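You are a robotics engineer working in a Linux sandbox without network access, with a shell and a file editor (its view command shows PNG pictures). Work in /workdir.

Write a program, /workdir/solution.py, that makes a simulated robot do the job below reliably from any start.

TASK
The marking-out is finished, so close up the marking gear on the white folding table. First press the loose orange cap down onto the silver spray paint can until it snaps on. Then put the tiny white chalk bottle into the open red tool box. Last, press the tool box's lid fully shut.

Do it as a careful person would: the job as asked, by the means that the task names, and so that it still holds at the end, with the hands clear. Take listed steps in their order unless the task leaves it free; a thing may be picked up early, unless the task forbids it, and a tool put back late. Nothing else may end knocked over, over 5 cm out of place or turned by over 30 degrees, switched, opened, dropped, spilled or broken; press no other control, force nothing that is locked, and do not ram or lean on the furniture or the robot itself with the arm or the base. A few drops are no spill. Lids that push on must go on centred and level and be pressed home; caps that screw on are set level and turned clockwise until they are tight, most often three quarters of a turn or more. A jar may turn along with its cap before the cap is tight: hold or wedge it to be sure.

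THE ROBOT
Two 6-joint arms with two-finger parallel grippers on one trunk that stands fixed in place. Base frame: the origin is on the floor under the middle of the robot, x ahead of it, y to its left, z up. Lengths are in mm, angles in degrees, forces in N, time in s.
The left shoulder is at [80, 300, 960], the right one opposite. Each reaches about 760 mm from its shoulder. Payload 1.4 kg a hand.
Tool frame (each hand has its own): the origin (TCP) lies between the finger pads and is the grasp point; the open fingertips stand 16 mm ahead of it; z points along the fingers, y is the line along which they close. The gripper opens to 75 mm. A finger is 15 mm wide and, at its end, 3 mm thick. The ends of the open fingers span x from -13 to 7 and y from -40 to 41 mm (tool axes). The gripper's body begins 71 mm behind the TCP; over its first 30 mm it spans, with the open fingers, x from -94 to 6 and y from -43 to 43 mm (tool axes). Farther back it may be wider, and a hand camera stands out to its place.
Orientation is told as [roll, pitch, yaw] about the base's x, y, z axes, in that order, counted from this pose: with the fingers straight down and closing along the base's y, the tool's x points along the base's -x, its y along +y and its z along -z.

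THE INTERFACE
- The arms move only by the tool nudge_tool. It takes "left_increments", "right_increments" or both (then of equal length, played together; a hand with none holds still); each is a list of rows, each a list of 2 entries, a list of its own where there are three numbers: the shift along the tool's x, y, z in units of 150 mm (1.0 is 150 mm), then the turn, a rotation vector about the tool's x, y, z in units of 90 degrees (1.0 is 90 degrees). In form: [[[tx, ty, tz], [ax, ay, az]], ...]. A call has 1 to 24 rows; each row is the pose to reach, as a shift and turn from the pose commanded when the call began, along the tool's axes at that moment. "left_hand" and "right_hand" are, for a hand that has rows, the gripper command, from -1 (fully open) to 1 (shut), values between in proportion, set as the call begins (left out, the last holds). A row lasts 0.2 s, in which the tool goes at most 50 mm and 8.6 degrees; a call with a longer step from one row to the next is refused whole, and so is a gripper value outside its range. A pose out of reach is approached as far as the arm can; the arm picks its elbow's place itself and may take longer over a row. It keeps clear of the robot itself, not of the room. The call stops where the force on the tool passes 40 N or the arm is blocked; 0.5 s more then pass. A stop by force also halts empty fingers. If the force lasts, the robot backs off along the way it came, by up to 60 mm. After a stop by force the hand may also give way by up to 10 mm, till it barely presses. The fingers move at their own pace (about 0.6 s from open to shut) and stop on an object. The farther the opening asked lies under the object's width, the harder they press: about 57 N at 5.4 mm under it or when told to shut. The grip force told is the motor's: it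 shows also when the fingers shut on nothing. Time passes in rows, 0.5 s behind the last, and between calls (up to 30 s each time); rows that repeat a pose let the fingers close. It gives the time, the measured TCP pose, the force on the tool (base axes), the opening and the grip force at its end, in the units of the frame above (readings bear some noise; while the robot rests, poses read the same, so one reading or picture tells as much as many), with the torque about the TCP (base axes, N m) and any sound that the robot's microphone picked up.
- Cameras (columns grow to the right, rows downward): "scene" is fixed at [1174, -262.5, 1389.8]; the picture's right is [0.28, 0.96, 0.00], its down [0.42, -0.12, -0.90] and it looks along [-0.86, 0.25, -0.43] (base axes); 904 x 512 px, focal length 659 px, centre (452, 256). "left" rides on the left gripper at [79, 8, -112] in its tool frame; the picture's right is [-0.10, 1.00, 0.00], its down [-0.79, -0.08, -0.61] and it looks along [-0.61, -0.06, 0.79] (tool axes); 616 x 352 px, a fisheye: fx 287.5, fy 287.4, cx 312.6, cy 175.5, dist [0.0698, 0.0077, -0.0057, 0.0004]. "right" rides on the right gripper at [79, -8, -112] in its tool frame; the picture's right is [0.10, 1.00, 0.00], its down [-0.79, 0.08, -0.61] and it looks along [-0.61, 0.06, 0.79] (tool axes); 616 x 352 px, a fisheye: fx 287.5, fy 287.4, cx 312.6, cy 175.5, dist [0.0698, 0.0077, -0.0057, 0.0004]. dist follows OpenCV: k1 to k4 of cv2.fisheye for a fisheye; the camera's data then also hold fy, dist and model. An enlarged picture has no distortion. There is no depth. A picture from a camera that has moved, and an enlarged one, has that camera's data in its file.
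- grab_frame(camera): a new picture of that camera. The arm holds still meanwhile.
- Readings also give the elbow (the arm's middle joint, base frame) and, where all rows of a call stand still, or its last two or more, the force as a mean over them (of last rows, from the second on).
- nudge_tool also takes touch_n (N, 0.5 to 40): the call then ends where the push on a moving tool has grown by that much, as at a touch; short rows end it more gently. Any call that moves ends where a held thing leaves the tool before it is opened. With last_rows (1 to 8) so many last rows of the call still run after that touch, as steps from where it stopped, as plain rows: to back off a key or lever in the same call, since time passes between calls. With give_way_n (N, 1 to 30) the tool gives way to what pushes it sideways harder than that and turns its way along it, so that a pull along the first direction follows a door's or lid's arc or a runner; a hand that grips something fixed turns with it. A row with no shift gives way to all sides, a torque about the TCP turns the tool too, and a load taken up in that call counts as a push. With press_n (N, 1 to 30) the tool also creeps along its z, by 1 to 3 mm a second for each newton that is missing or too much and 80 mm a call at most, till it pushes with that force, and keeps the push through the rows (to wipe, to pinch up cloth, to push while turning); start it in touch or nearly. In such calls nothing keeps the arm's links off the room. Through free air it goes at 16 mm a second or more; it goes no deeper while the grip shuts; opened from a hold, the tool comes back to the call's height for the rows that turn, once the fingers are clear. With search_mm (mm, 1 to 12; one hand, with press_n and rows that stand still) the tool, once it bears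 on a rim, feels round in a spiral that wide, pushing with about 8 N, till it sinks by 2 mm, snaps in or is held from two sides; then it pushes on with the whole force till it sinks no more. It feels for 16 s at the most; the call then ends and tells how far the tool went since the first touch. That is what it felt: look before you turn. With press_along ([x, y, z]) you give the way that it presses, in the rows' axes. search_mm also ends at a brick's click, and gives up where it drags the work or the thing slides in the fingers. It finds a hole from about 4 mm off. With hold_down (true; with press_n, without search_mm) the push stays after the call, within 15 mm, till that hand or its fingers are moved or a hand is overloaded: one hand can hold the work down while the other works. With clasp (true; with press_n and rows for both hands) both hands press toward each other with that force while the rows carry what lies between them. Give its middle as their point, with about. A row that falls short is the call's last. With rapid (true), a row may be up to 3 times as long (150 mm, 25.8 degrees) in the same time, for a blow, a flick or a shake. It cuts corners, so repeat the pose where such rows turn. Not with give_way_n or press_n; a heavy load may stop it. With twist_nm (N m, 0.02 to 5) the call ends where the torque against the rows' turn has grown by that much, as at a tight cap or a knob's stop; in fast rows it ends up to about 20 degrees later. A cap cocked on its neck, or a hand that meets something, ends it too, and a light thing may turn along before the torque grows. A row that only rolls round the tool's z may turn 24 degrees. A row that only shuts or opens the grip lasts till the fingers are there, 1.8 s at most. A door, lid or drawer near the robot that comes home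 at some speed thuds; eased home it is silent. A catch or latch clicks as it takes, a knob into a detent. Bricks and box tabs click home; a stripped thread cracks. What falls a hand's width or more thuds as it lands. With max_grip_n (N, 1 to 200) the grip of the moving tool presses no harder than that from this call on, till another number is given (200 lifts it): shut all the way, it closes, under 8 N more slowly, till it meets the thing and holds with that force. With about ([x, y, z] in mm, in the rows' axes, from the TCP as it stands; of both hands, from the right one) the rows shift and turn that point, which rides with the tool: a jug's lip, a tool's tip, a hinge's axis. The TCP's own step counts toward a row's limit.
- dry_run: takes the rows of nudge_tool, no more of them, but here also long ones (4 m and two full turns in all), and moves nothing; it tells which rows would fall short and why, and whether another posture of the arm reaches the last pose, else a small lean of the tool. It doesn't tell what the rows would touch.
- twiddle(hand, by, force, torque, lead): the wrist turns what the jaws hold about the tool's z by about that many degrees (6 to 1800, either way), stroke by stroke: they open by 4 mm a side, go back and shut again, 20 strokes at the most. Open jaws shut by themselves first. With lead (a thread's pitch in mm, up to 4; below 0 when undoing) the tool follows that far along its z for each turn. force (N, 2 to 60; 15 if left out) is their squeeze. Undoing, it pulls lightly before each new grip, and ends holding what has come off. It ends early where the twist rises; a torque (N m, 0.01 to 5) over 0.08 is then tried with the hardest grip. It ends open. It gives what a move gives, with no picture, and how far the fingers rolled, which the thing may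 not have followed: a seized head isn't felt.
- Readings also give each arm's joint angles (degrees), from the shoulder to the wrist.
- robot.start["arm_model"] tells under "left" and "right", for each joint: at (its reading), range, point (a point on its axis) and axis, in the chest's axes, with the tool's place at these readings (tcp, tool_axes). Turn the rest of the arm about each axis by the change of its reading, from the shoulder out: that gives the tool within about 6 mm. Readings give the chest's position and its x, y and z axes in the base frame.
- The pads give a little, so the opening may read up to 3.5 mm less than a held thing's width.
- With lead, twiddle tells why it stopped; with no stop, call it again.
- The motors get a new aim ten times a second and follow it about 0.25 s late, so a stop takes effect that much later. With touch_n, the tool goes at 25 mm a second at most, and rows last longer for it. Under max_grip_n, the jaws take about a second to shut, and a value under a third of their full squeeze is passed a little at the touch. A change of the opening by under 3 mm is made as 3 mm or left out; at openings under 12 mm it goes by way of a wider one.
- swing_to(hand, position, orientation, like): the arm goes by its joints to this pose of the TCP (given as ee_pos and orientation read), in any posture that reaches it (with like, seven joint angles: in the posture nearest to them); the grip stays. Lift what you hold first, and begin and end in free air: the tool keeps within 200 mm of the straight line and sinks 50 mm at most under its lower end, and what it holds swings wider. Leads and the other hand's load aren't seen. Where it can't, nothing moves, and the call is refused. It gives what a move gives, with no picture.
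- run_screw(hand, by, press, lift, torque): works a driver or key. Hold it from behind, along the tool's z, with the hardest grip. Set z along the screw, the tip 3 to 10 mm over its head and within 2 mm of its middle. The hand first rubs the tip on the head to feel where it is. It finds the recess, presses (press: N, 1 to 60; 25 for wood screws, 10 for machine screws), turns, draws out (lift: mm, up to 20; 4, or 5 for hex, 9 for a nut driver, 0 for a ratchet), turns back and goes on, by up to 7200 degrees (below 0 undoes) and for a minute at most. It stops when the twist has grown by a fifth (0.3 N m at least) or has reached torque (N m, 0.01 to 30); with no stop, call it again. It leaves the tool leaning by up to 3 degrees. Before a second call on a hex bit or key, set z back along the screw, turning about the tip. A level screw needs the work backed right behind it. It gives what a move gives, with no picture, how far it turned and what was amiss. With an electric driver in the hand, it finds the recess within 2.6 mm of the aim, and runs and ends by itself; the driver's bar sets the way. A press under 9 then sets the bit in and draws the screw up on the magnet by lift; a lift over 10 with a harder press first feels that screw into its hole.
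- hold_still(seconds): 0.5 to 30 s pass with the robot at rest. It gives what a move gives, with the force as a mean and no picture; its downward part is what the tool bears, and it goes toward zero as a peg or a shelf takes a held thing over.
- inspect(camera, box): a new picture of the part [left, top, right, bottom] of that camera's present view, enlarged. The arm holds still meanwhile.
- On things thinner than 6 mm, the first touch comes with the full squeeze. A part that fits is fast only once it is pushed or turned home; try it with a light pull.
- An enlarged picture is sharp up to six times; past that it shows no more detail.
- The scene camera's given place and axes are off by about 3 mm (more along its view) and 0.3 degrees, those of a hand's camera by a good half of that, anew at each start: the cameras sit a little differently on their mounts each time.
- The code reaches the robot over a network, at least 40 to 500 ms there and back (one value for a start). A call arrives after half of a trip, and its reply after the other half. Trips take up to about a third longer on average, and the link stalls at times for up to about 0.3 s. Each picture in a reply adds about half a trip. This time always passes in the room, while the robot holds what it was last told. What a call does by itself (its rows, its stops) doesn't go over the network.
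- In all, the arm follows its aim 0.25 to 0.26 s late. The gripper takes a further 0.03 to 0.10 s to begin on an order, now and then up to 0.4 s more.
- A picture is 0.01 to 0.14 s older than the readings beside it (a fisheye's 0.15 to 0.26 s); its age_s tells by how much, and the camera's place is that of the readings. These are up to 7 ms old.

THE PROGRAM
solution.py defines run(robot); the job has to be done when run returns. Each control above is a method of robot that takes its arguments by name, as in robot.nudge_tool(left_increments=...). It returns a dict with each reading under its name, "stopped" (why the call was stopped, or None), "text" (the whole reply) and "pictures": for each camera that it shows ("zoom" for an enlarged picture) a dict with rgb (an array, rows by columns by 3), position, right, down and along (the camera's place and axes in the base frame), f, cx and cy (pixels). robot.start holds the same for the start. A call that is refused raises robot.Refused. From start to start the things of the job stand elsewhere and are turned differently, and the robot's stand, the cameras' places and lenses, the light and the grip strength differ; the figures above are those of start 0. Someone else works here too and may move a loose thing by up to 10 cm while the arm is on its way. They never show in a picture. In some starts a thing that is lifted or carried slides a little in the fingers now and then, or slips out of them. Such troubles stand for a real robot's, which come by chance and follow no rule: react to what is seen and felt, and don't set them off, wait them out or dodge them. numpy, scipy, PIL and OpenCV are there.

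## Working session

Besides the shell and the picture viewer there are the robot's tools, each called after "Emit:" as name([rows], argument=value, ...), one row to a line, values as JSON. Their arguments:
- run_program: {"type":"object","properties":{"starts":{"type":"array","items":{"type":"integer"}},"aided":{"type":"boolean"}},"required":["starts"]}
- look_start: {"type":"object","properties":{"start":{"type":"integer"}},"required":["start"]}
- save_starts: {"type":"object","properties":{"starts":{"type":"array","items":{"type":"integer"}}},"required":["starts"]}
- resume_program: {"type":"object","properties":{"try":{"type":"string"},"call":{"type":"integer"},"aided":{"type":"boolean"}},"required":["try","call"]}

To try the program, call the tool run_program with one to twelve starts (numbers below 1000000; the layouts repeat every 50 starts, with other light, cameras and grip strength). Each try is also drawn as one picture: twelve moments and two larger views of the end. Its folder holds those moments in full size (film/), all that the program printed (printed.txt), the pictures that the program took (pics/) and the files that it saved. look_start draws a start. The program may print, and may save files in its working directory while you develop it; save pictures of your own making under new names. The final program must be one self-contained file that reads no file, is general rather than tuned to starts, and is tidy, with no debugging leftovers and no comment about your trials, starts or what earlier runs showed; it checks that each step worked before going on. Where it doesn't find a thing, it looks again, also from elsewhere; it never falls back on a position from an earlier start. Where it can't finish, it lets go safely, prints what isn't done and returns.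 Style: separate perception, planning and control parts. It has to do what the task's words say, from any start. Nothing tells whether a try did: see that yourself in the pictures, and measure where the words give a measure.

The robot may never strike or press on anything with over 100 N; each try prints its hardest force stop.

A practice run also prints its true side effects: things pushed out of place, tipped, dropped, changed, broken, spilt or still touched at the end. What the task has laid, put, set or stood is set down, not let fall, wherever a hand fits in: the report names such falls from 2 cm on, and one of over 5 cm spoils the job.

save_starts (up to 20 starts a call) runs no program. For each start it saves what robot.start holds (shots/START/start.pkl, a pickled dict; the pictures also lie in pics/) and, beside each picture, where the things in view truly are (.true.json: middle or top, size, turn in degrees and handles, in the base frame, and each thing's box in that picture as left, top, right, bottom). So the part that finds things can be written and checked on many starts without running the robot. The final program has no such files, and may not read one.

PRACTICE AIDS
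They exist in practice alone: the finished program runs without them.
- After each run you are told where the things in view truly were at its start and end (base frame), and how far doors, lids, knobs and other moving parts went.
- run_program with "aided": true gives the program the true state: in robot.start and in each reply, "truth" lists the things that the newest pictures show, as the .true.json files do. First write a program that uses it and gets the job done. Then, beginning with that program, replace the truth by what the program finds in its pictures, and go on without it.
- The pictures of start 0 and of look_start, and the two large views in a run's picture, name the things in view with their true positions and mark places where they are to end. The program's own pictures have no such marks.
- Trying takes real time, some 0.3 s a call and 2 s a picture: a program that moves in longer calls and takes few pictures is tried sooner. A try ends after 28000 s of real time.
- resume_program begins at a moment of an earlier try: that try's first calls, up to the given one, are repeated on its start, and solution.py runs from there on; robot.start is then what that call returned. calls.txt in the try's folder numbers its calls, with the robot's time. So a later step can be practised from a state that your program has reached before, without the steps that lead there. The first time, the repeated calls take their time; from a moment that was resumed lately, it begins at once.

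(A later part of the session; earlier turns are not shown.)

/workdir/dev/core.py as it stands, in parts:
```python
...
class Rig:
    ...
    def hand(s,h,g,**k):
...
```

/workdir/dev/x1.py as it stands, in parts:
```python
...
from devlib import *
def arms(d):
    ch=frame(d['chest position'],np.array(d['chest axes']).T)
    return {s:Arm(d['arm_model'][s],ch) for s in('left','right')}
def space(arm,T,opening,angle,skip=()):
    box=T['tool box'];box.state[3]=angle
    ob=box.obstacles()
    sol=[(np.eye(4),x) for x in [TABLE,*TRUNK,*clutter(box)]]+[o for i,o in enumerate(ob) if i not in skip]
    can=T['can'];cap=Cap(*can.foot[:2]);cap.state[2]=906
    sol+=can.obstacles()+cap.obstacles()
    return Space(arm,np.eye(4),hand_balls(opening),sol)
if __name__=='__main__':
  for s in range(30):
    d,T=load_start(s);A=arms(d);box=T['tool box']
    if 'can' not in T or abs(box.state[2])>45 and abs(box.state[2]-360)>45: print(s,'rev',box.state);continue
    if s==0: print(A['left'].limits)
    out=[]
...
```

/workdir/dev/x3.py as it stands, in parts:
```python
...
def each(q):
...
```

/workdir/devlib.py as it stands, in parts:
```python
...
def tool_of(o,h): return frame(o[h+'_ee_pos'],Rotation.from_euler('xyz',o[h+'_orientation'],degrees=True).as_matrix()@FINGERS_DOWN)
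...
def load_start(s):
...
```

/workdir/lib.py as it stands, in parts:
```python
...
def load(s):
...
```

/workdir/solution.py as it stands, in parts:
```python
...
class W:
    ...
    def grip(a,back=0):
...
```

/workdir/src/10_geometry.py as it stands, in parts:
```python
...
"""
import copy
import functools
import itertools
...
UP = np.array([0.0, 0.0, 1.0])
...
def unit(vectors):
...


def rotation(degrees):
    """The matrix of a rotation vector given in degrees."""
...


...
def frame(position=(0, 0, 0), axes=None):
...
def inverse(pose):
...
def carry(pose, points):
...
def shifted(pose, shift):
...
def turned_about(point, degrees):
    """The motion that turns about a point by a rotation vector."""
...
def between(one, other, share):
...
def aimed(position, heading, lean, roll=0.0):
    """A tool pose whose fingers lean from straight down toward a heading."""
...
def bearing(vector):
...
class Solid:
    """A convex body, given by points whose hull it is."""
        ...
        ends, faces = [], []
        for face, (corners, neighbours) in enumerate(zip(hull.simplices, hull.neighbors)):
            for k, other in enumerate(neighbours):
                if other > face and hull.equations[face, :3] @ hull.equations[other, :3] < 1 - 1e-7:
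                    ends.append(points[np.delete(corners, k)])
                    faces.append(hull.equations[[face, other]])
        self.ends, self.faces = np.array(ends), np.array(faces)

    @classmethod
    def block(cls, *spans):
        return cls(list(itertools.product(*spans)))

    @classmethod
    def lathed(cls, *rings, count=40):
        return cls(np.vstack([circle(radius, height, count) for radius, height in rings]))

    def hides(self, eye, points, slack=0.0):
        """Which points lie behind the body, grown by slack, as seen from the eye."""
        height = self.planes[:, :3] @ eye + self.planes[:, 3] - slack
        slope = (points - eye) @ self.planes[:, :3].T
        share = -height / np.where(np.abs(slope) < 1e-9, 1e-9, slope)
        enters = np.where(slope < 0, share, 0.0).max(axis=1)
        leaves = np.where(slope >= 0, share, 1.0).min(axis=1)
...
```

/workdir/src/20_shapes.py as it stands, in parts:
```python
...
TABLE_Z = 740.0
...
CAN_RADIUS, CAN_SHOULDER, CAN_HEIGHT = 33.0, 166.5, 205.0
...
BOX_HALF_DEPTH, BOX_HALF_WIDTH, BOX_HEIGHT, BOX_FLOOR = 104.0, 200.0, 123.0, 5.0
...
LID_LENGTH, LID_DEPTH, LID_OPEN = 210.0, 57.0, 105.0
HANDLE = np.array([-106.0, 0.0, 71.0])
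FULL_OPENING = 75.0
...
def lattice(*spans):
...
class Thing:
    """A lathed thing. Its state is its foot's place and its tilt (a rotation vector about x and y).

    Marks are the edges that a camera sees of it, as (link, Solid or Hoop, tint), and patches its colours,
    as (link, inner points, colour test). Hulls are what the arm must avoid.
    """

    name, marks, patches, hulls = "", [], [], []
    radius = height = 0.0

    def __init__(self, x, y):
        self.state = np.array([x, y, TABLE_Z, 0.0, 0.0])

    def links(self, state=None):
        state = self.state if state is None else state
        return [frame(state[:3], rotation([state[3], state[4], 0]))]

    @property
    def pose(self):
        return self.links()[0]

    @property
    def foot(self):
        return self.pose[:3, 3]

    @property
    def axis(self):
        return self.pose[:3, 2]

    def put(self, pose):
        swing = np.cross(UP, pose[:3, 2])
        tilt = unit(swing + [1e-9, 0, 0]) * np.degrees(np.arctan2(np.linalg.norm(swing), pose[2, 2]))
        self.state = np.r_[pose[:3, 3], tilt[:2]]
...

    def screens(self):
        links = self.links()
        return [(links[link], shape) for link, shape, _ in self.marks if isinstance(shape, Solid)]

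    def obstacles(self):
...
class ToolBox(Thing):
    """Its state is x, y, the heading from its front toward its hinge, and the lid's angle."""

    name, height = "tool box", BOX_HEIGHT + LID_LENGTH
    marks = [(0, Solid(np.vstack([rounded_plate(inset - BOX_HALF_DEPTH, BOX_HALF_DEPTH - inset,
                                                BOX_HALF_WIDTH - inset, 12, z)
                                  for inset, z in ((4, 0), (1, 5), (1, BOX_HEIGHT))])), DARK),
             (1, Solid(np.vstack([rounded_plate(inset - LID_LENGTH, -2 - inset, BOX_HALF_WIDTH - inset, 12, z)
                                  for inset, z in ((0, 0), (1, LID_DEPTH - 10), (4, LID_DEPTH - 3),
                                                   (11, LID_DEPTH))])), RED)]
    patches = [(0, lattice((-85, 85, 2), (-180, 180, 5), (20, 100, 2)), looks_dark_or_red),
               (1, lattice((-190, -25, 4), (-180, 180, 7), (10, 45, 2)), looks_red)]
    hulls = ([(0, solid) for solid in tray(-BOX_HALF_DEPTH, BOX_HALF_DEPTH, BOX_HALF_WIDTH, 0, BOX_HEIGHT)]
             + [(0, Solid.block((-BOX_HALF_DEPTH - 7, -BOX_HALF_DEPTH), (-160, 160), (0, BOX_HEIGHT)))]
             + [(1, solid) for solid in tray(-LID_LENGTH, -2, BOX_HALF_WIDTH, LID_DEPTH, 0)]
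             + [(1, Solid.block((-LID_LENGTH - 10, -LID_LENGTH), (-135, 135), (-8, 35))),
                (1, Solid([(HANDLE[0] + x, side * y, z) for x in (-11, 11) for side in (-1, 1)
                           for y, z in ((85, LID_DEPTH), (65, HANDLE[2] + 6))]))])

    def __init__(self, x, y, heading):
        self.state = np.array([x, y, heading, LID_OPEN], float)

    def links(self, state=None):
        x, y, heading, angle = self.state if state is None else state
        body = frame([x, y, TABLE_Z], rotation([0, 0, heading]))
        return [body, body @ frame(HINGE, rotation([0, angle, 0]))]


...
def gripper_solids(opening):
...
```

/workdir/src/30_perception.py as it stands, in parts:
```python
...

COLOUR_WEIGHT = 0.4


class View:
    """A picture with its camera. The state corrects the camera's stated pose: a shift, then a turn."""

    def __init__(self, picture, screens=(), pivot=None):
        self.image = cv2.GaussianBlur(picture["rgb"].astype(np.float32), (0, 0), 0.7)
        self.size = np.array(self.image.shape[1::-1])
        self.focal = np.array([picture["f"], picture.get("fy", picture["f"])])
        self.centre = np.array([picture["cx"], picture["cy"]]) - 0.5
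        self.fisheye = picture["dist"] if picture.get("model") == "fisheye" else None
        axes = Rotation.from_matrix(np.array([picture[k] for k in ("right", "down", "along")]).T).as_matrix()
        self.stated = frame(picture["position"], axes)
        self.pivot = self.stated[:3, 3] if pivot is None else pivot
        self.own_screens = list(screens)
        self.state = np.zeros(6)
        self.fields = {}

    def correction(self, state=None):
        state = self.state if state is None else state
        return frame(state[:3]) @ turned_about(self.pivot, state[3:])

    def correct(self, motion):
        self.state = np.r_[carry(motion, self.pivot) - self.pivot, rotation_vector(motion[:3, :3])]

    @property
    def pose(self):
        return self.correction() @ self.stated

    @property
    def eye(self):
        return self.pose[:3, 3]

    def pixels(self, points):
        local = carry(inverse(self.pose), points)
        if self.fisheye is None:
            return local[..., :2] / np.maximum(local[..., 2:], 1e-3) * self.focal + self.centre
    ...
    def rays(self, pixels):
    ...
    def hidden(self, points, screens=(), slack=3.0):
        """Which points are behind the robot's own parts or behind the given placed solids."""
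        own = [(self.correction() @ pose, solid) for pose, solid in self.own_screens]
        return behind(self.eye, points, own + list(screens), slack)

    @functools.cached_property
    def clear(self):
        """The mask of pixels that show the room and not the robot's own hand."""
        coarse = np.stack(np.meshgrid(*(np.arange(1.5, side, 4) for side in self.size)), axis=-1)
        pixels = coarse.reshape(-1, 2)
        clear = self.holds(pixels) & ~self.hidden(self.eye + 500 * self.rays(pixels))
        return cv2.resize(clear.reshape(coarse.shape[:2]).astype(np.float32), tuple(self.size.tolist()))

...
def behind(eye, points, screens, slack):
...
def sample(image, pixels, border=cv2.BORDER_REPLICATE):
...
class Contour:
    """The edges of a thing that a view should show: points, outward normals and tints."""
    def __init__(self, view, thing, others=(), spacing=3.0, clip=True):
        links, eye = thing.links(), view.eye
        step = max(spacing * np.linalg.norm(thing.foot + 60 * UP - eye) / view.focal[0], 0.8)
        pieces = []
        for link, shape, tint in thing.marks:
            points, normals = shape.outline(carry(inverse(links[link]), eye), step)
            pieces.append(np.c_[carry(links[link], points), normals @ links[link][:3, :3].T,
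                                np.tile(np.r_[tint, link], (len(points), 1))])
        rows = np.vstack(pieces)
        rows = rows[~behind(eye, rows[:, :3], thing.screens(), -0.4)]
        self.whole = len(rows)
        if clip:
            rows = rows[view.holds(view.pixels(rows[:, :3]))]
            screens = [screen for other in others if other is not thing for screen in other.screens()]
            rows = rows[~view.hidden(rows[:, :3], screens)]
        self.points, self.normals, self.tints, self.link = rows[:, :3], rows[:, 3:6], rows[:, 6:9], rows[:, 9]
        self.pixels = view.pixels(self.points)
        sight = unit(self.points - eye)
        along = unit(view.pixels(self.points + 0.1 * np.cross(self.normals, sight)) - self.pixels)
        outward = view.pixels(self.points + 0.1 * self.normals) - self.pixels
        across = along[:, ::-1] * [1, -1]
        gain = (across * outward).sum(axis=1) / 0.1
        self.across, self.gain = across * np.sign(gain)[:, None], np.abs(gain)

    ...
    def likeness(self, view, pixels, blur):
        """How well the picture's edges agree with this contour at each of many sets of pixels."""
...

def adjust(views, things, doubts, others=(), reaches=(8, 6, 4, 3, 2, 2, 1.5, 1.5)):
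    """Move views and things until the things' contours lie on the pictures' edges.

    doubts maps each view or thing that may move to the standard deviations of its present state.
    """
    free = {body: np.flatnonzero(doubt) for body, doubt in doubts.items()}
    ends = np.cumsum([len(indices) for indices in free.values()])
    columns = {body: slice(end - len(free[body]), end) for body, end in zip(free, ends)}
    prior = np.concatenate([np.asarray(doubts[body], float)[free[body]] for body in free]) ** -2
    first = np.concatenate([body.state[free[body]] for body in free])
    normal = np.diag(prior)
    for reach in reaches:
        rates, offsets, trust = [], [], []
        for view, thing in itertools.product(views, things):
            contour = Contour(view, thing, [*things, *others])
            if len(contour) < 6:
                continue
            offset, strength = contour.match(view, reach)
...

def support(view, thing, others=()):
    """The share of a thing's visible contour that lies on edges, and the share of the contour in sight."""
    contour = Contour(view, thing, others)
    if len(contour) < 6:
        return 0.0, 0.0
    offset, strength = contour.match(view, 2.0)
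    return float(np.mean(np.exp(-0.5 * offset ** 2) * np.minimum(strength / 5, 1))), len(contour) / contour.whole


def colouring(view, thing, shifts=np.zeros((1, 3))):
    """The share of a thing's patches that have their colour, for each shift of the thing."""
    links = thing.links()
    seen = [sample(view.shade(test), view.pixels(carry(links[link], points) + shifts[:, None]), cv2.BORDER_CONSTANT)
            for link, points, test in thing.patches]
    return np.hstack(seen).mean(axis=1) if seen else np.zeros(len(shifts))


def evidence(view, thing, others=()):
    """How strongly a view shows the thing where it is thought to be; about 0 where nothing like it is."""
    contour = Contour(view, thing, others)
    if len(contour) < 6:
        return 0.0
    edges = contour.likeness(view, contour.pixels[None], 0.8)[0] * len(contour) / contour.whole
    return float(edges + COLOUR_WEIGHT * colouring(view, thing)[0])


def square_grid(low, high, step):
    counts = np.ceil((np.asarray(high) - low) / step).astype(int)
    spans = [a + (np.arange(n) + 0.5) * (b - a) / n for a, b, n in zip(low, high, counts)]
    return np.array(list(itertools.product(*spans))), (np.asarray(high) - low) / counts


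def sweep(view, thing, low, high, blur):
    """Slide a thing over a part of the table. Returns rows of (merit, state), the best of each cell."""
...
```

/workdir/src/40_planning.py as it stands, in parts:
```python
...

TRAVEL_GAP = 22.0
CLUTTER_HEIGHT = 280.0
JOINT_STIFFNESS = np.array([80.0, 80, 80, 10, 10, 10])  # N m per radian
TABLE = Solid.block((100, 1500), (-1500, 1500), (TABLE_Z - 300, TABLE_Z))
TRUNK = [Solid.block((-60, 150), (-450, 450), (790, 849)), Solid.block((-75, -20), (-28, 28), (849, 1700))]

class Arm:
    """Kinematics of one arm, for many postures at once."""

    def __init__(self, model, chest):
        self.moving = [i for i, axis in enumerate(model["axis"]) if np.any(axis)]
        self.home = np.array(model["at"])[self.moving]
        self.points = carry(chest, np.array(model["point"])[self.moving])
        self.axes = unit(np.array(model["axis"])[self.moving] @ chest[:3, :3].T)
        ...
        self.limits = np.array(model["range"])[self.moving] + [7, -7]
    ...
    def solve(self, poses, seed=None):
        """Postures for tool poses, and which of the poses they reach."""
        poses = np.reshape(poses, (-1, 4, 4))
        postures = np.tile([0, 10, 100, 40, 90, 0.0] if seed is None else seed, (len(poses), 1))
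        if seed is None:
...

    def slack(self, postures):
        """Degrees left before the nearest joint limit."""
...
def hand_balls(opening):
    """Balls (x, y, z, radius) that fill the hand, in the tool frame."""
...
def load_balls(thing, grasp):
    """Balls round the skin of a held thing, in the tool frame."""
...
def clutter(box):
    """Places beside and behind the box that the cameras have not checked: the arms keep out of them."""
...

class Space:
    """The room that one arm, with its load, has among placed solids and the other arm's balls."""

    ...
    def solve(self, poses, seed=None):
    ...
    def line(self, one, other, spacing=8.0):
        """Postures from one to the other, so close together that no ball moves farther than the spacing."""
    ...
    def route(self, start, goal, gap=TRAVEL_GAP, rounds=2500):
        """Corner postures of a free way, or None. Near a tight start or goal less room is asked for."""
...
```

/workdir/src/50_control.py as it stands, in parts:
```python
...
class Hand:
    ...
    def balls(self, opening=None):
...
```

View /workdir/view/a.png

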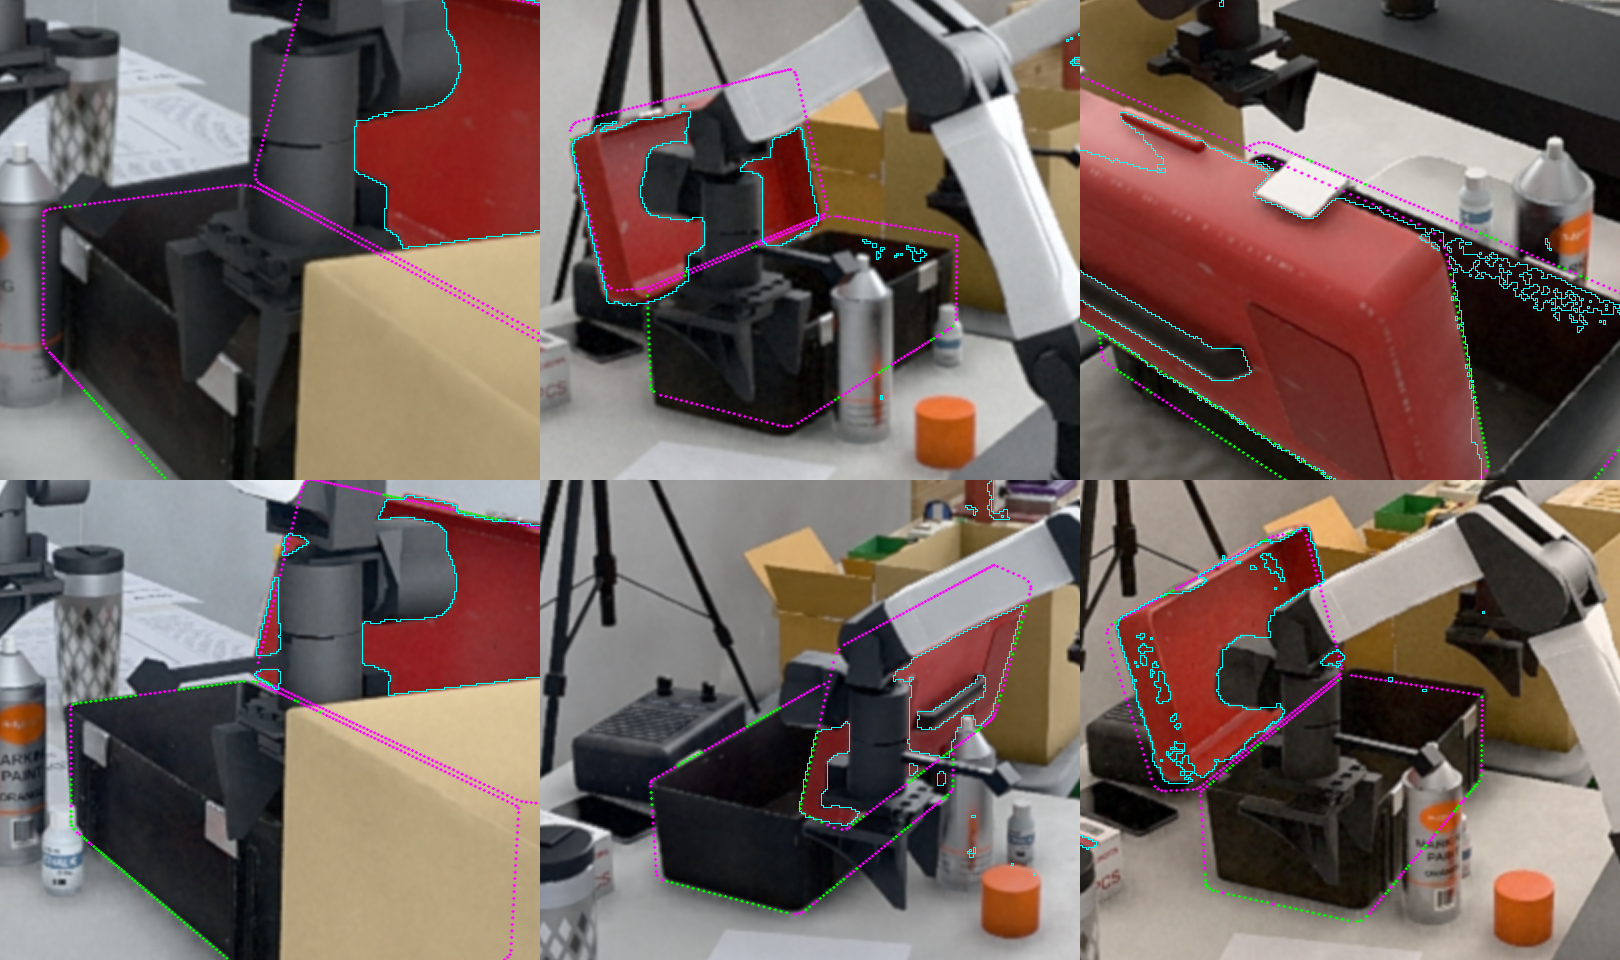

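```bash
cd /workdir && python - <<'E'
s=open('src/30_perception.py').read()
old=s[s.index('class View:'):s.index('    @property\n    def pose(self):')]
new='''class View:
    """A picture with its camera. The state corrects the camera's assumed pose: a shift, then a turn.

    doubt tells how far off that pose may be, and motion is what is already known of its error. A hand's
    camera turns about the pivot and has the hand's solids as screens; balls stand for the arms.
    """

    expected = np.zeros(6)

    def __init__(self, picture, doubt, motion=np.eye(4), pivot=None, screens=(), balls=np.zeros((0, 4))):
        self.image = cv2.GaussianBlur(picture["rgb"].astype(np.float32), (0, 0), 0.7)
        self.size = np.array(self.image.shape[1::-1])
        self.focal = np.array([picture["f"], picture.get("fy", picture["f"])])
        self.centre = np.array([picture["cx"], picture["cy"]]) - 0.5
        self.fisheye = picture["dist"] if picture.get("model") == "fisheye" else None
        axes = Rotation.from_matrix(np.array([picture[k] for k in ("right", "down", "along")]).T).as_matrix()
        self.assumed = motion @ frame(picture["position"], axes)
        self.pivot = self.assumed[:3, 3] if pivot is None else pivot
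        self.doubt, self.own_screens, self.balls = np.repeat(doubt, 3), list(screens), balls
        self.state = np.zeros(6)
        self.fields = {}

    def correction(self, state=None):
        state = self.state if state is None else state
        return frame(state[:3]) @ turned_about(self.pivot, state[3:])

'''
s=s.replace(old,new).replace("self.correction() @ self.stated","self.correction() @ self.assumed")
s=s.replace('''        """Which points are behind the robot's own parts or behind the given placed solids."""
        own = [(self.correction() @ pose, solid) for pose, solid in self.own_screens]
        return behind(self.eye, points, own + list(screens), slack)
''','''        """Which points are behind the robot's own parts or behind the given placed solids."""
        eye = self.eye
        sight, centres = points - eye, self.balls[:, :3] - eye
        along = np.clip(unit(sight) @ centres.T, 0, None)
        covered = ((centres ** 2).sum(axis=1) - along ** 2 < (self.balls[:, 3] + slack) ** 2) & (
            along < np.linalg.norm(sight, axis=1, keepdims=True))
        return covered.any(axis=1) | behind(eye, points, self.hand_screens() + list(screens), slack)

    def hand_screens(self):
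        return [(self.correction() @ pose, solid) for pose, solid in self.own_screens]
''')
s=s.replace("~self.hidden(self.eye + 500 * self.rays(pixels))","~behind(self.eye, self.eye + 500 * self.rays(pixels), self.hand_screens(), 3)")
s=s.replace("first = np.concatenate([body.state[free[body]] for body in free])","first = np.concatenate([body.expected[free[body]] for body in free])")
s+='''def weight_of(views, thing, others=()):
    """The evidence of all views for a thing, less what their corrections cost."""
    return sum(evidence(view, thing, others) - 0.006 * np.sum((view.state / view.doubt) ** 2) for view in views)


def find(guesses, views, low, high, known=(), blur=1.5, tries=5):
    """Search a part of the table for a thing in any of the guessed attitudes. Returns the best and its weight.

    The views are left aligned with it and with the known things.
    """
    candidates = []
    for view in views:
        rows = [row for guess in guesses for row in sweep(view, guess, low, high, blur)]
        rows.sort(key=lambda row: -row[0])
        candidates += [row[1:] for row in rows[:tries]]
    states, best = [view.state.copy() for view in views], (-np.inf, None, None)
    for state in candidates:
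        thing = copy.copy(guesses[0])
        thing.state = state
        for view, state in zip(views, states):
            view.state = state.copy()
        adjust(views, [thing], {thing: thing.freedom, **{view: view.doubt for view in views}}, known, WIDE)
        weight = weight_of(views, thing, known)
        DBG.append((weight, thing.state, [evidence(v, thing, known) for v in views]))
        if weight > best[0]:
            best = weight, thing, [view.state.copy() for view in views]
    for view, state in zip(views, best[2] or states):
        view.state = state
    return best[1], best[0]


'''
s=s.replace("COLOUR_WEIGHT = 0.4\n","COLOUR_WEIGHT = 0.25\nWIDE = (25, 20, 15, 11, 8, 6, 4, 3, 2, 1.5)\nNARROW = (8, 6, 4, 3, 2, 2, 1.5, 1.5)\n").replace("reaches=(8, 6, 4, 3, 2, 2, 1.5, 1.5)","reaches=NARROW")
open('src/30_perception.py','w').write(s)
s=open('src/20_shapes.py').read()
s=s.replace('''    @property
    def pose(self):
        return self.links()[0]
''','''    @property
    def expected(self):
        return self.state.copy()

    @property
    def pose(self):
        return self.links()[0]
''')
s=s.replace('''    radius = height = 0.0
''','''    radius = height = 0.0
    freedom = np.array([15.0, 15.0, 0, 0, 0])  # how far a fit may move the state
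''').replace('''BOX_HEIGHT + LID_LENGTH\n''','''BOX_HEIGHT + LID_LENGTH\n    freedom = np.array([20.0, 20.0, 8.0, 0])\n''')
open('src/20_shapes.py','w').write(s)
s=open('devlib.py').read()
s+='''
DBG=[]
def arms(d):
    ch=frame(d['chest position'],np.array(d['chest axes']).T)
    return {s:Arm(d['arm_model'][s],ch) for s in('left','right')}
def arm_balls(d,A,side):
    sp=Space(A[side],np.eye(4),hand_balls(d[side+'_grip_width']),[]);b=np.c_[sp.centres(np.array(d[side+'_joint angles'])[A[side].moving])[0],sp.radii];return b[b[:,3]>=9]
def views_of(d,pics,A):
    B={s:arm_balls(d,A,s) for s in A};out=[]
    for c,p in pics.items():
        if c in A:
            tool=tool_of(d,c);out.append(View(p,(5,3),pivot=tool[:3,3],screens=[(tool,x) for x in gripper_solids(d[c+'_grip_width'])],balls=B['left' if c=='right' else 'right']))
        else: out.append(View(p,(3,.3),balls=np.vstack(list(B.values()))))
    return out
'''
open('devlib.py','w').write(s)
E
cat > dev/t_box.py <<'E'
import sys;sys.path.insert(0,'/workdir')
from devlib import *
import time
for s in map(int,sys.argv[1:]):
    d,T=load_start(s);V=views_of(d,d['pictures'],arms(d));t0=time.time();DBG.clear()
    b,w=find([ToolBox(0,0,h) for h in range(0,360,12)],V,(380,-300),(800,260),blur=3.0) if 0 else (None,0)
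    G=[ToolBox(0,0,h) for h in range(0,360,12)]
    _sw=sweep
    import devlib
    devlib.sweep=lambda v,*a:_sw(v,*a) if v.fisheye is None else []
    b,w=find(G,V,(380,-300),(800,260),blur=3.0,tries=14)
    def err(st):
        e=st[:3]-T['tool box'].state[:3];e[2]=(e[2]+180)%360-180;return e
    DBG.sort(key=lambda r:-r[0]);bad=[r for r in DBG if np.abs(err(r[1])).max()>30]
    print(s,round(time.time()-t0,1),err(b.state),round(w,2),np.round(DBG[0][2],2).tolist(),'wrong',round(bad[0][0],2) if bad else None,bad and err(bad[0][1]),flush=True)
E
export OMP_NUM_THREADS=1; (python dev/t_box.py $(seq 0 14) > /tmp/a.txt 2>&1 &  python dev/t_box.py $(seq 15 29) > /tmp/b.txt 2>&1; wait); cat /tmp/a.txt /tmp/b.txt
```

```text
0 6.7 [ 0.2  1.5 -0.2] 0.89 [0.53, 0.27, 0.13] wrong 0.59 [-28.8  37.8 -12.2]
1 4.8 [ 9.9 -6.2  0.4] 1.4 [0.7, 0.45, 0.29] wrong 0.87 [-30.1  44.5   4.8]
2 3.5 [ 5.7 -6.   0.2] 0.99 [0.75, 0.0, 0.26] wrong 0.69 [ 6.7 63.  -0.2]
3 5.5 [6.2 8.4 0.3] 0.69 [0.31, 0.26, 0.16] wrong 0.51 [ 64.7 104.9 -19.2]
4 3.2 [ 6.2 -0.3  0.9] 0.89 [0.53, 0.22, 0.17] wrong 0.64 [-35.    8.7 -10.4]
5 6.0 [3.1 0.9 0.8] 0.91 [0.53, 0.28, 0.21] wrong 0.77 [ 30.9 -18.2   9.3]
6 3.3 [ 7.9 -4.9 -0.2] 1.02 [0.56, 0.29, 0.21] wrong 0.69 [34.2 -3.4 10.1]
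7 5.8 [-3.7 -0.9 -0.6] 1.18 [0.68, 0.3, 0.24] wrong 0.78 [  4.6 -44.8  -0.7]
8 5.6 [-4.7 -2.9 -0.3] 1.14 [0.72, 0.28, 0.22] wrong 0.9 [-9.3 32.4 -0.4]
9 3.0 [  1.3 -15.5   0.2] 0.54 [0.36, 0.1, 0.13] wrong 0.52 [  3.  -40.9   0. ]
10 6.4 [-8.6 -0.7 -0.4] 1.05 [0.71, 0.28, 0.17] wrong 0.81 [-9.4 93.  -1.4]
11 6.6 [ 0.8  9.9 -0.4] 1.09 [0.67, 0.29, 0.16] wrong 0.81 [ -1.  -39.1   1.5]
12 7.3 [-0.4  1.8  0.2] 0.94 [0.54, 0.28, 0.18] wrong 0.55 [ -7.8 187.5   0.4]
13 6.1 [ 3.7  5.2 -0.9] 1.0 [0.54, 0.29, 0.2] wrong 0.69 [ 13.8 -50.8   1.4]
14 4.1 [ 7.   2.6 -0.2] 1.17 [0.86, 0.18, 0.18] wrong 0.49 [ -0.  170.5  -0.4]
15 4.3 [ 7.6  7.4 -0.4] 0.77 [0.34, 0.29, 0.18] wrong 0.56 [26.8 30.7 -9.7]
16 6.3 [-0.   0.4  0.8] 0.93 [0.53, 0.23, 0.24] wrong 0.59 [-42.6  32.3 -14.4]
17 4.6 [ 1.6  4.9 -0.7] 1.31 [0.79, 0.28, 0.26] wrong None []
18 5.5 [-2.9 -3.2 -0.7] 1.07 [0.72, 0.23, 0.17] wrong 0.78 [-15.7  59.6  -1. ]
19 6.1 [-2.4  2.8  0. ] 1.16 [0.72, 0.31, 0.17] wrong 0.78 [-13.4  80.   -0.2]
20 5.3 [-0.2 -3.4 -0.3] 1.07 [0.62, 0.29, 0.22] wrong 0.93 [  5.1 -30.4   0.3]
21 4.2 [ 8.2 -5.3  0.9] 1.05 [0.56, 0.28, 0.24] wrong 0.61 [34.2 13.5 18.9]
22 3.5 [ 3.3  3.7 -0.7] 0.91 [0.55, 0.26, 0.16] wrong 0.7 [ 7.3 65.4 -0.3]
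23 5.2 [ 2.1 -6.2  0. ] 0.77 [0.43, 0.25, 0.19] wrong 0.65 [-35.4  17.7  -7. ]
24 5.8 [ 3.7  3.7 -0.2] 1.02 [0.56, 0.29, 0.25] wrong 0.83 [ 8.5 45.  -1.1]
25 6.2 [ -3.7 -11.4  -0. ] 0.98 [0.66, 0.16, 0.22] wrong 0.67 [ 8.7 61.5 -1.7]
26 6.3 [-0.  -6.2  0.1] 1.03 [0.62, 0.27, 0.21] wrong 0.76 [-5.4 65.2 -0.6]
27 3.3 [  2.6 -11.   -0.1] 0.99 [0.58, 0.27, 0.17] wrong 0.64 [49.6 -0.8 17.1]
28 6.1 [-2.8 -1.5 -0.1] 1.04 [0.73, 0.25, 0.16] wrong 0.82 [-5.9 40.9 -0.2]
29 6.4 [-2.5 -7.4  0.2] 1.16 [0.76, 0.24, 0.22] wrong 0.88 [-4.7 38.1 -0.2]
```

```bash
cd /workdir && python - <<'E'
s=open('src/30_perception.py').read()
s=s.replace("screens = [screen for other in others if other is not thing for screen in other.screens()]","screens = [screen for other in others if other is not thing for screen in other.obstacles()]")
s=s[:s.index('def weight_of(')]
a=s.index('def support(');b=s.index('def colouring(')
s=s[:a]+s[b:]
a=s.index('def evidence(');b=s.index('def square_grid(')
s=s[:a]+'''def evidence(view, thing, others=()):
    """How strongly a view shows the thing where it is thought to be, and how much of it should be in sight.

    The first is about 0 where nothing like the thing is, and grows in proportion to the second.
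    """
    contour = Contour(view, thing, others)
    if len(contour) < 6:
        return 0.0, 0.0
    in_sight = len(contour) / contour.whole
    edges = contour.likeness(view, contour.pixels[None], 0.8)[0] * in_sight
    return float(edges + COLOUR_WEIGHT * min(colouring(view, thing)[0], in_sight)), in_sight


'''+s[b:]
s+='''def find(guesses, sources, views, zone, known=(), blur=1.5, tries=5):
    """Search a zone of the table in the source views for a thing in any of the guessed attitudes.

    Returns the candidate that all views bear out best, and leaves them aligned with it and the known things.
    """
    candidates = []
    for view in sources:
        rows = [row for guess in guesses for row in sweep(view, guess, *zone, blur)]
        candidates += [row[1:] for row in sorted(rows, key=lambda row: -row[0])[:tries]]
    before = [view.state for view in views]
    most, best, after = -np.inf, None, before
    for candidate in candidates:
        thing = copy.copy(guesses[0])
        thing.state = candidate
        for view, state in zip(views, before):
            view.state = state.copy()
        doubts = {thing: thing.freedom, **{view: view.doubt for view in views}}
        adjust(views, [thing, *known], doubts, reaches=NARROW if known else WIDE)
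        merit = sum(sum(evidence(view, one, [thing, *known])[0] for one in [thing, *known])
                    - 0.006 * np.sum((view.state / view.doubt) ** 2) for view in views)
        if merit > most:
            most, best, after = merit, thing, [view.state for view in views]
    for view, state in zip(views, after):
        view.state = state
    return best


class Scene:
    """What is known of the things. A thing that has not been found, or is no longer where it was, is None."""

    def __init__(self):
        self.things = dict.fromkeys((ToolBox, Cap, Can, Bottle))
        self.held = None

    def __getitem__(self, kind):
        return self.things[kind]

    def standing(self):
        return [thing for thing in self.things.values() if thing is not None and thing is not self.held]

    def missing(self):
        return [kind for kind, thing in self.things.items() if thing is None]

    def zone(self):
        """The part of the table where the small things may be."""
        x, y = self[ToolBox].state[:2]
        return np.array([165.0, y - BOX_HALF_WIDTH - 60]), np.array([x + BOX_HALF_DEPTH, y + BOX_HALF_WIDTH + 220])

    def clearness(self, thing, views):
        """The evidence for a thing per share of it in sight; None where too little of it is in sight."""
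        found, in_sight = np.sum([evidence(view, thing, self.standing()) for view in views], axis=0)
        return found / in_sight if in_sight > 0.3 else None

    def search(self, views, fallen=()):
        """Look for what is missing; the first view is the fixed camera's. Kinds in fallen may lie on their side."""
        if self[ToolBox] is None:
            guesses = [ToolBox(0, 0, heading) for heading in range(0, 360, 12)]
            self.things[ToolBox] = find(guesses, views[:1], views, BOX_ZONE, blur=3.0, tries=14)
        for kind in self.missing():
            guesses = [kind(0, 0)] + (kind.lying() if kind in fallen else [])
            thing = find(guesses, views, views, self.zone(), self.standing())
            clearness = thing and self.clearness(thing, views)
            DBG("found", kind.name, thing, clearness, views, self)
            if clearness and clearness > kind.least_clearness:
                self.things[kind] = thing
                self.align(views)

    def align(self, views, play=1.0, reaches=NARROW):
        """Fit the views and, by play mm, the standing things to each other."""
        doubts = {thing: thing.freedom * play / 15 for thing in self.standing()}
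        adjust(views, self.standing(), {**doubts, **{view: view.doubt for view in views}}, reaches=reaches)

    def update(self, views, play=3.0):
        """Align new views, and forget each thing that they show to be gone from its place."""
        adjust(views, self.standing(), {view: view.doubt for view in views}, reaches=WIDE[2:])
        self.align(views, play)
        for thing in self.standing():
            clearness = self.clearness(thing, views)
            DBG("check", thing.name, thing, clearness, views, self)
            if clearness is not None and clearness < 0.6 * thing.least_clearness:
                self.things[type(thing)] = None


'''
s=s.replace("COLOUR_WEIGHT = 0.25\n","COLOUR_WEIGHT = 0.25\nBOX_ZONE = np.array([380.0, -300]), np.array([800.0, 260])\n")
open('src/30_perception.py','w').write(s)

s=open('src/20_shapes.py').read()
s=s.replace('''    def screens(self):''','''    @classmethod
    def lying(cls):
        """The thing on its side, in each of several directions."""
        return [cls(0, 0).put(frame([0, 0, TABLE_Z + cls.radius], rotation([0, 0, heading]) @ rotation([0, 90, 0])))
                for heading in range(0, 360, 20)]

    def screens(self):''')
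s=s.replace('''    radius = height = 0.0
''','''    radius = height = 0.0
    least_clearness = 0.2
''')
open('src/20_shapes.py','w').write(s)

s=open('src/40_planning.py').read()
s=s.replace("postures = np.tile([0, 10, 100, 40, 90, 0.0] if seed is None else seed, (len(poses), 1))","postures = np.zeros((len(poses), 6)) + ([0, 10, 100, 40, 90, 0] if seed is None else seed)")
s+='''def rated(spaces, tracks, least_gap=3.0):
    """The merit of each track of poses: its room and its joints' slack. -inf where it cannot be gone.

    Each of the spaces is for one of a track's poses.
    """
    tracks = np.asarray(tracks)
    gaps, slacks = np.full(len(tracks), 25.0), np.full(len(tracks), 16.0)
    alive, postures = np.arange(len(tracks)), None
    for index, space in enumerate(spaces):
        if len(alive):
            postures, reached = space.solve(tracks[alive, index], postures)
            gaps[alive] = np.minimum(gaps[alive], space.gaps(postures))
            slacks[alive] = np.minimum(slacks[alive], space.arm.slack(postures))
            going = reached & (gaps[alive] >= least_gap)
            alive, postures = alive[going], postures[going]
    merits = np.full(len(tracks), -np.inf)
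    merits[alive] = gaps[alive] + 0.5 * slacks[alive]
    return merits


def backed(pose, distance):
    return pose @ frame([0, 0, -distance])


def raised(pose, height):
    return shifted(pose, height * UP)


class Planner:
    """Chooses poses and ways for one hand. Plans assume that the other arm is parked; ways take it as it is."""

    def __init__(self, scene, hand, other):
        self.scene, self.hand, self.other = scene, hand, other
        self.side = np.sign(hand.arm.points[0, 1])

    def parking(self, side=None):
        side = side or self.side
        return aimed([215, side * 335, 1060], -side * 10, 20)

    def space(self, things=None, opening=None, loaded=False, parked=True):
        scene, other = self.scene, self.other
        fixed = [TABLE, *TRUNK, *clutter(scene[ToolBox])] + ([unsurveyed(scene[ToolBox])] if scene[Can] is None else [])
        solids = [(np.eye(4), solid) for solid in fixed]
        solids += [part for thing in (scene.standing() if things is None else things) for part in thing.obstacles()]
        posture = other.arm.solve(self.parking(-self.side))[0] if parked else other.posture
        balls = hand_balls(self.hand.opening if opening is None else opening)
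        if loaded and self.hand.grasp is not None:
            balls = np.vstack([balls, load_balls(scene.held, self.hand.grasp)])
        return Space(self.hand.arm, self.hand.error, balls, solids, arm_balls(other, posture))

    def others(self, *things):
        return [thing for thing in self.scene.standing() if thing not in things]

    def way(self, goal):
        """Tool poses along a free way to the goal, or None."""
        space, start = self.space(loaded=True, parked=False), self.hand.posture
        postures, reached = space.solve(goal)
        for gap in (TRAVEL_GAP, TRAVEL_GAP / 2) if reached[0] else ():
            corners = space.route(start, postures[0], gap)
            if corners:
                return space.poses(np.vstack([space.line(a, b, 20)[1:] for a, b in zip(corners, corners[1:])]))
        return None

    def rise(self):
        """A pose above all that stands on the table, reached in a straight line; None if the box is in the way."""
        start = self.hand.pose
        space = self.space([self.scene[ToolBox]], parked=False)
        space.planes = space.planes[:1] + space.planes[-len(ToolBox.hulls):]
        height = max(TABLE_Z + CAN_HEIGHT + 65 - start[2, 3], 0)
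        across = np.cross(start[:3, 3] - self.hand.arm.points[0], UP)
        ends = [raised(frame(start[:3, 3], rotation(lean * unit(across)) @ start[:3, :3]), height)
                for lean in range(0, 50, 10)]
        tracks = [[between(start, end, share) for share in np.linspace(0.2, 1, 5)] for end in ends]
        merits = rated([space] * 5, tracks, min(space.gaps(self.hand.posture)[0] - 2, 15)) - 2 * np.arange(len(ends))
        return ends[merits.argmax()] if np.isfinite(merits.max()) else None

    def lookout(self, points, weights):
        """The pose from which the hand's camera sees most of the weighted points, and how well it sees each."""
        places = lattice((200, 480, 5), (self.side * 140, self.side * 320, 3), (1010, 1110, 3))
        poses = np.array([aimed(place, -self.side * turn, lean)
                          for place in places for turn in (0, 25, 50) for lean in (5, 20, 35)])
        space = self.space(opening=FULL_OPENING, parked=False)
        postures, reached = space.solve(poses)
        poses = poses[reached & (space.gaps(postures) > 35)]
        screens = [part for thing in self.scene.standing() for part in thing.obstacles()]
        camera, tool = self.hand.first_view, self.hand.first_pose
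        sights = []
        for pose in poses:
            eye = carry(pose @ inverse(tool), camera.assumed[:3, 3])
            clear = sample(camera.clear, camera.pixels(carry(tool @ inverse(pose), points))[None], cv2.BORDER_CONSTANT)
            nearness = np.minimum(1, 380 / np.linalg.norm(points - eye, axis=1))
            sights.append(clear[0] * nearness * ~behind(eye, points, screens, 0))
        if not sights:
            return None, 0 * weights
        best = np.argmax(np.array(sights) @ weights)
        return poses[best], sights[best]

    def grasps(self, pose, grip, lean):
        """Tool poses all round the axis of a thing at a pose, leaning against that axis; none come from below."""
        first = bearing(pose[:3, 2]) if abs(pose[2, 2]) < 0.9 else 0.0
        poses = np.array([pose @ aimed([0, 0, grip.height], first + spin, lean) for spin in range(0, 360, 15)])
        return backed(poses[(poses[:, 2, 2] < 0.1) & (np.abs(poses[:, 2, 1]) < 0.2)], grip.shallow)

    def awkwardness(self, poses):
        """What poses lose for leaning more or less than suits the wrist, and for pointing across the arm."""
        outward = unit((poses[:, :3, 3] - self.hand.arm.points[0]) * [1, 1, 0])
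        lean = np.degrees(np.arccos(np.clip(-poses[:, 2, 2], -1, 1)))
        return 0.12 * np.abs(lean - 25) + 4 * np.abs((poses[:, :3, 1] * outward).sum(axis=1))

    def pick(self, thing, grip, lean):
        """The merit and pose of the best grasp with this lean."""
        poses = self.grasps(thing.pose, grip, lean)
        if not len(poses):
            return -np.inf, None
        tracks = np.stack([poses, backed(poses, 35), backed(poses, 70), raised(poses, LIFT)], axis=1)
        merits = rated([self.space(self.others(thing), grip.opening)] * 4, tracks) - self.awkwardness(poses)
        return merits.max(), poses[merits.argmax()]

    def place(self, thing, grip, lean, goals, hover, grasp=None):
        """The merit, tool pose and goal of the best way to lower a thing onto one of the goals and let go.

        With a measured grasp the poses are those that bring the thing, as it is held, to the goal.
        """
        options = [(pose, goal) for goal in goals for pose in self.grasps(goal, grip, lean)]
        if not options:
            return -np.inf, None, None
        poses = np.array([pose if grasp is None else holding(pose, grasp, goal) for pose, goal in options])
        tracks = np.stack([poses, raised(poses, hover / 2), raised(poses, hover), backed(poses, 60)], axis=1)
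        merits = rated([self.space(self.others(thing), grip.opening)] * 4, tracks) - self.awkwardness(poses)
        return merits.max(), poses[merits.argmax()], options[merits.argmax()][1]

    def transfer(self, thing, grip, goals, hover):
        """The merit, lean and grasp pose of the best way to take a thing to one of the goals."""
        picks = [(*self.pick(thing, grip, lean), lean) for lean in range(-170, 181, 10)]
        best = -np.inf, None, None
        for merit, pose, lean in sorted(picks, key=lambda pick: -pick[0]):
            if merit > best[0]:
                merit = min(merit, self.place(thing, grip, lean, goals, hover)[0])
                best = (merit, lean, pose) if merit > best[0] else best
        return best

    def box_at(self, angle):
        box = copy.deepcopy(self.scene[ToolBox])
        box.state[3] = angle
        return box

    def lid_spaces(self, angles, opening):
        """Spaces for a hand that works the lid: without the lid, and at the last angle without the box."""
        box = self.box_at(0)
        box.hulls = [(link, solid) for link, solid in box.hulls if link == 0]
        others = self.others(self.scene[ToolBox])
        with_body, without = self.space([*others, box], opening), self.space(others, opening)
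        return [with_body if angle > 20 else without for angle in angles]

    def pinch_lid(self):
        """Pinch a side wall of the lid, draw it past its balance, and lower it as it leans on the inner finger."""
        heading = self.scene[ToolBox].state[2]
        held, leaning = (LID_OPEN, 93, 81, 69, 58), (50, 38, 26, 15, 6)
        lids = {angle: self.box_at(angle).links()[1] for angle in held + leaning}
        options = list(itertools.product((-1, 1), (-8, 0, 8), (65, 75, 85), (88, 95), (-20, 0, 20), (55, 65, 75)))
        tracks = []
        for side, turn, first, middle, last_turn, last in options:
            wall = side * (BOX_HALF_WIDTH - 3)
            track = [aimed(carry(lids[angle], [50 - LID_LENGTH, wall, 0]), heading + turn,
                           np.interp(angle, (held[-1], LID_OPEN), (middle, first))) for angle in held]
            for angle in leaning:
                share = np.interp(angle, (leaning[-1], held[-1]), (1, 0))
                from_tip = np.interp(angle, (6, 40, 58), (13, 31, 38))
                lip = carry(lids[angle], [-LID_LENGTH, wall, 0])
                track.append(aimed(lip, heading + turn + share * (last_turn - turn), middle + share * (last - middle))
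                             @ frame([8 + 0.84 * from_tip, 0, from_tip - 16]))
            tracks.append([backed(track[0], 60), *track, shifted(track[-1], rotation([0, 0, heading]) @ [-38, 0, 0])])
        merits = rated(self.lid_spaces([LID_OPEN, *held, *leaning, 0], 40), tracks, 6.0)
        merits -= [0.2 * abs(turn) + 0.1 * (first - middle + abs(last_turn) - 2 * last) + 12
                   for _, turn, first, middle, last_turn, last in options]
        track = tracks[merits.argmax()]
        return merits.max(), LidPlan(40, 2.5, track[1:1 + len(held)], 25, track[1 + len(held):])

    def take_handle(self):
        """Take the lid by its handle and lead it down."""
        heading = self.scene[ToolBox].state[2] + 180
        angles = (LID_OPEN, 92, 79, 66, 53, 40, 27, 15, 4)
        lids = [self.box_at(angle).links()[1] for angle in angles]
        options = list(itertools.product((-40, 0, 40), (-90, 90), (-20, 0, 20), (70, 80, 90, 100), (15, 25, 35, 45)))
        tracks = []
        for along, roll, slant, first, last in options:
            leans = np.interp(angles, (0, 50, LID_OPEN), (last, max(50, last + 10), first))
            track = [backed(aimed(carry(lid, HANDLE + [0, along, 0]), heading, lean, roll)
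                            @ frame(axes=rotation([0, slant, 0])), 8) for lid, lean in zip(lids, leans)]
            tracks.append([backed(track[0], 50), *track, backed(track[-1], 40)])
        merits = rated(self.lid_spaces([LID_OPEN, *angles, 0], 45), tracks, 6.0)
        merits -= [0.15 * abs(slant) + 0.2 * (LID_OPEN - first + last) for _, _, slant, first, last in options]
        track = tracks[merits.argmax()]
        return merits.max(), LidPlan(45, 8.0, track[1:-1], 45, track[-1:])

    def press(self, points, under):
        """The merit and pose for bearing with shut fingertips on one of the points, the first ones preferred."""
        outward = bearing(np.mean(points, axis=0) - self.hand.arm.points[0])
        options = list(itertools.product(range(len(points)), (-40, 0, 40), (15, 25, 35, 45, 55)))
        poses = np.array([aimed(points[i], outward + turn, lean) @ frame([-6, 0, -16]) for i, turn, lean in options])
        spaces = [self.space(self.others(*under), 0), self.space(opening=0)]
        merits = rated(spaces, np.stack([poses, raised(poses, 35)], axis=1), 8.0)
        merits -= self.awkwardness(poses) + [0.5 * i for i, _, _ in options]
        return merits.max(), poses[merits.argmax()]


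def holding(pose, grasp, goal):
    """The tool pose nearest to the given one that has a thing, held with this grasp, on the goal's foot and axis."""
    axis, wanted = (pose @ grasp)[:3, 2], goal[:3, 2]
    swing = np.cross(axis, wanted)
    axes = rotation(unit(swing) * np.degrees(np.arctan2(np.linalg.norm(swing), axis @ wanted))) @ pose[:3, :3]
    return frame(goal[:3, 3] - axes @ grasp[:3, 3], axes)


'''
s=s.replace('''class Space:''','''def unsurveyed(box):
    """Where the can may stand as long as it has not been found."""
    return Solid.block((165, box.state[0] - BOX_HALF_DEPTH - 10), (-400, 450), (TABLE_Z, TABLE_Z + CAN_HEIGHT))


def arm_balls(hand, posture):
    """The larger balls of an arm at a posture, in the base frame."""
    space = Space(hand.arm, hand.error, hand_balls(hand.opening), [])
    return np.c_[space.centres(posture)[0], space.radii][space.radii >= 9]


class Space:''',1)
s=s.replace('''TRAVEL_GAP = 22.0
''','''TRAVEL_GAP = 22.0
LIFT = 25.0
''').replace('''

class Arm:''','''
# How to take a thing: where along its axis, how far short of that axis, the opening and the force.
Grip = collections.namedtuple("Grip", "height shallow opening force")
# How to work the lid: poses while it is gripped, then, opened to release, poses that lower it and leave.
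LidPlan = collections.namedtuple("LidPlan", "opening force gripped release loose")


class Arm:''',1)
open('src/40_planning.py','w').write(s)
s=open('src/10_geometry.py').read()
s=s.replace("import copy\n","import collections\nimport copy\n")
open('src/10_geometry.py','w').write(s)
E
python - <<'E'
import pickle
st,L=pickle.load(open('/workdir/runs/002_start1/log.pkl','rb')) if 0 else (None,None)
import glob,json
for f in glob.glob('/workdir/runs/*/pics/*zoom*.json')[:2]: print(f,open(f).read()[:600])
E
grep -rn "inspect" /workdir/dev/*.py /workdir/runs/002*/solution.py | head -5
```

```text
/workdir/runs/004_start3/pics/001_zoom.json {"position": [57.3, -771.1, 1204.6], "right": [0.934, -0.3572, 0.0], "down": [-0.0696, -0.182, -0.9808], "along": [0.3503, 0.9161, -0.1949], "f": 1045.3, "cx": 233.4, "cy": 100.4, "age_s": 0.016}
/workdir/runs/005_start3/pics/003_zoom.json {"position": [57.3, -771.1, 1204.6], "right": [0.934, -0.3572, 0.0], "down": [-0.0696, -0.182, -0.9808], "along": [0.3503, 0.9161, -0.1949], "f": 2083.6, "cx": 460.5, "cy": -128.8, "age_s": 0.045}
/workdir/dev/core.py:51:    def zoom(s,c,box): return s.note(s.r.inspect(camera=c,box=[int(v) for v in box]),'zoom')['pictures']['zoom']grep: /workdir/runs/002*/solution.py: No such file or directory
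```

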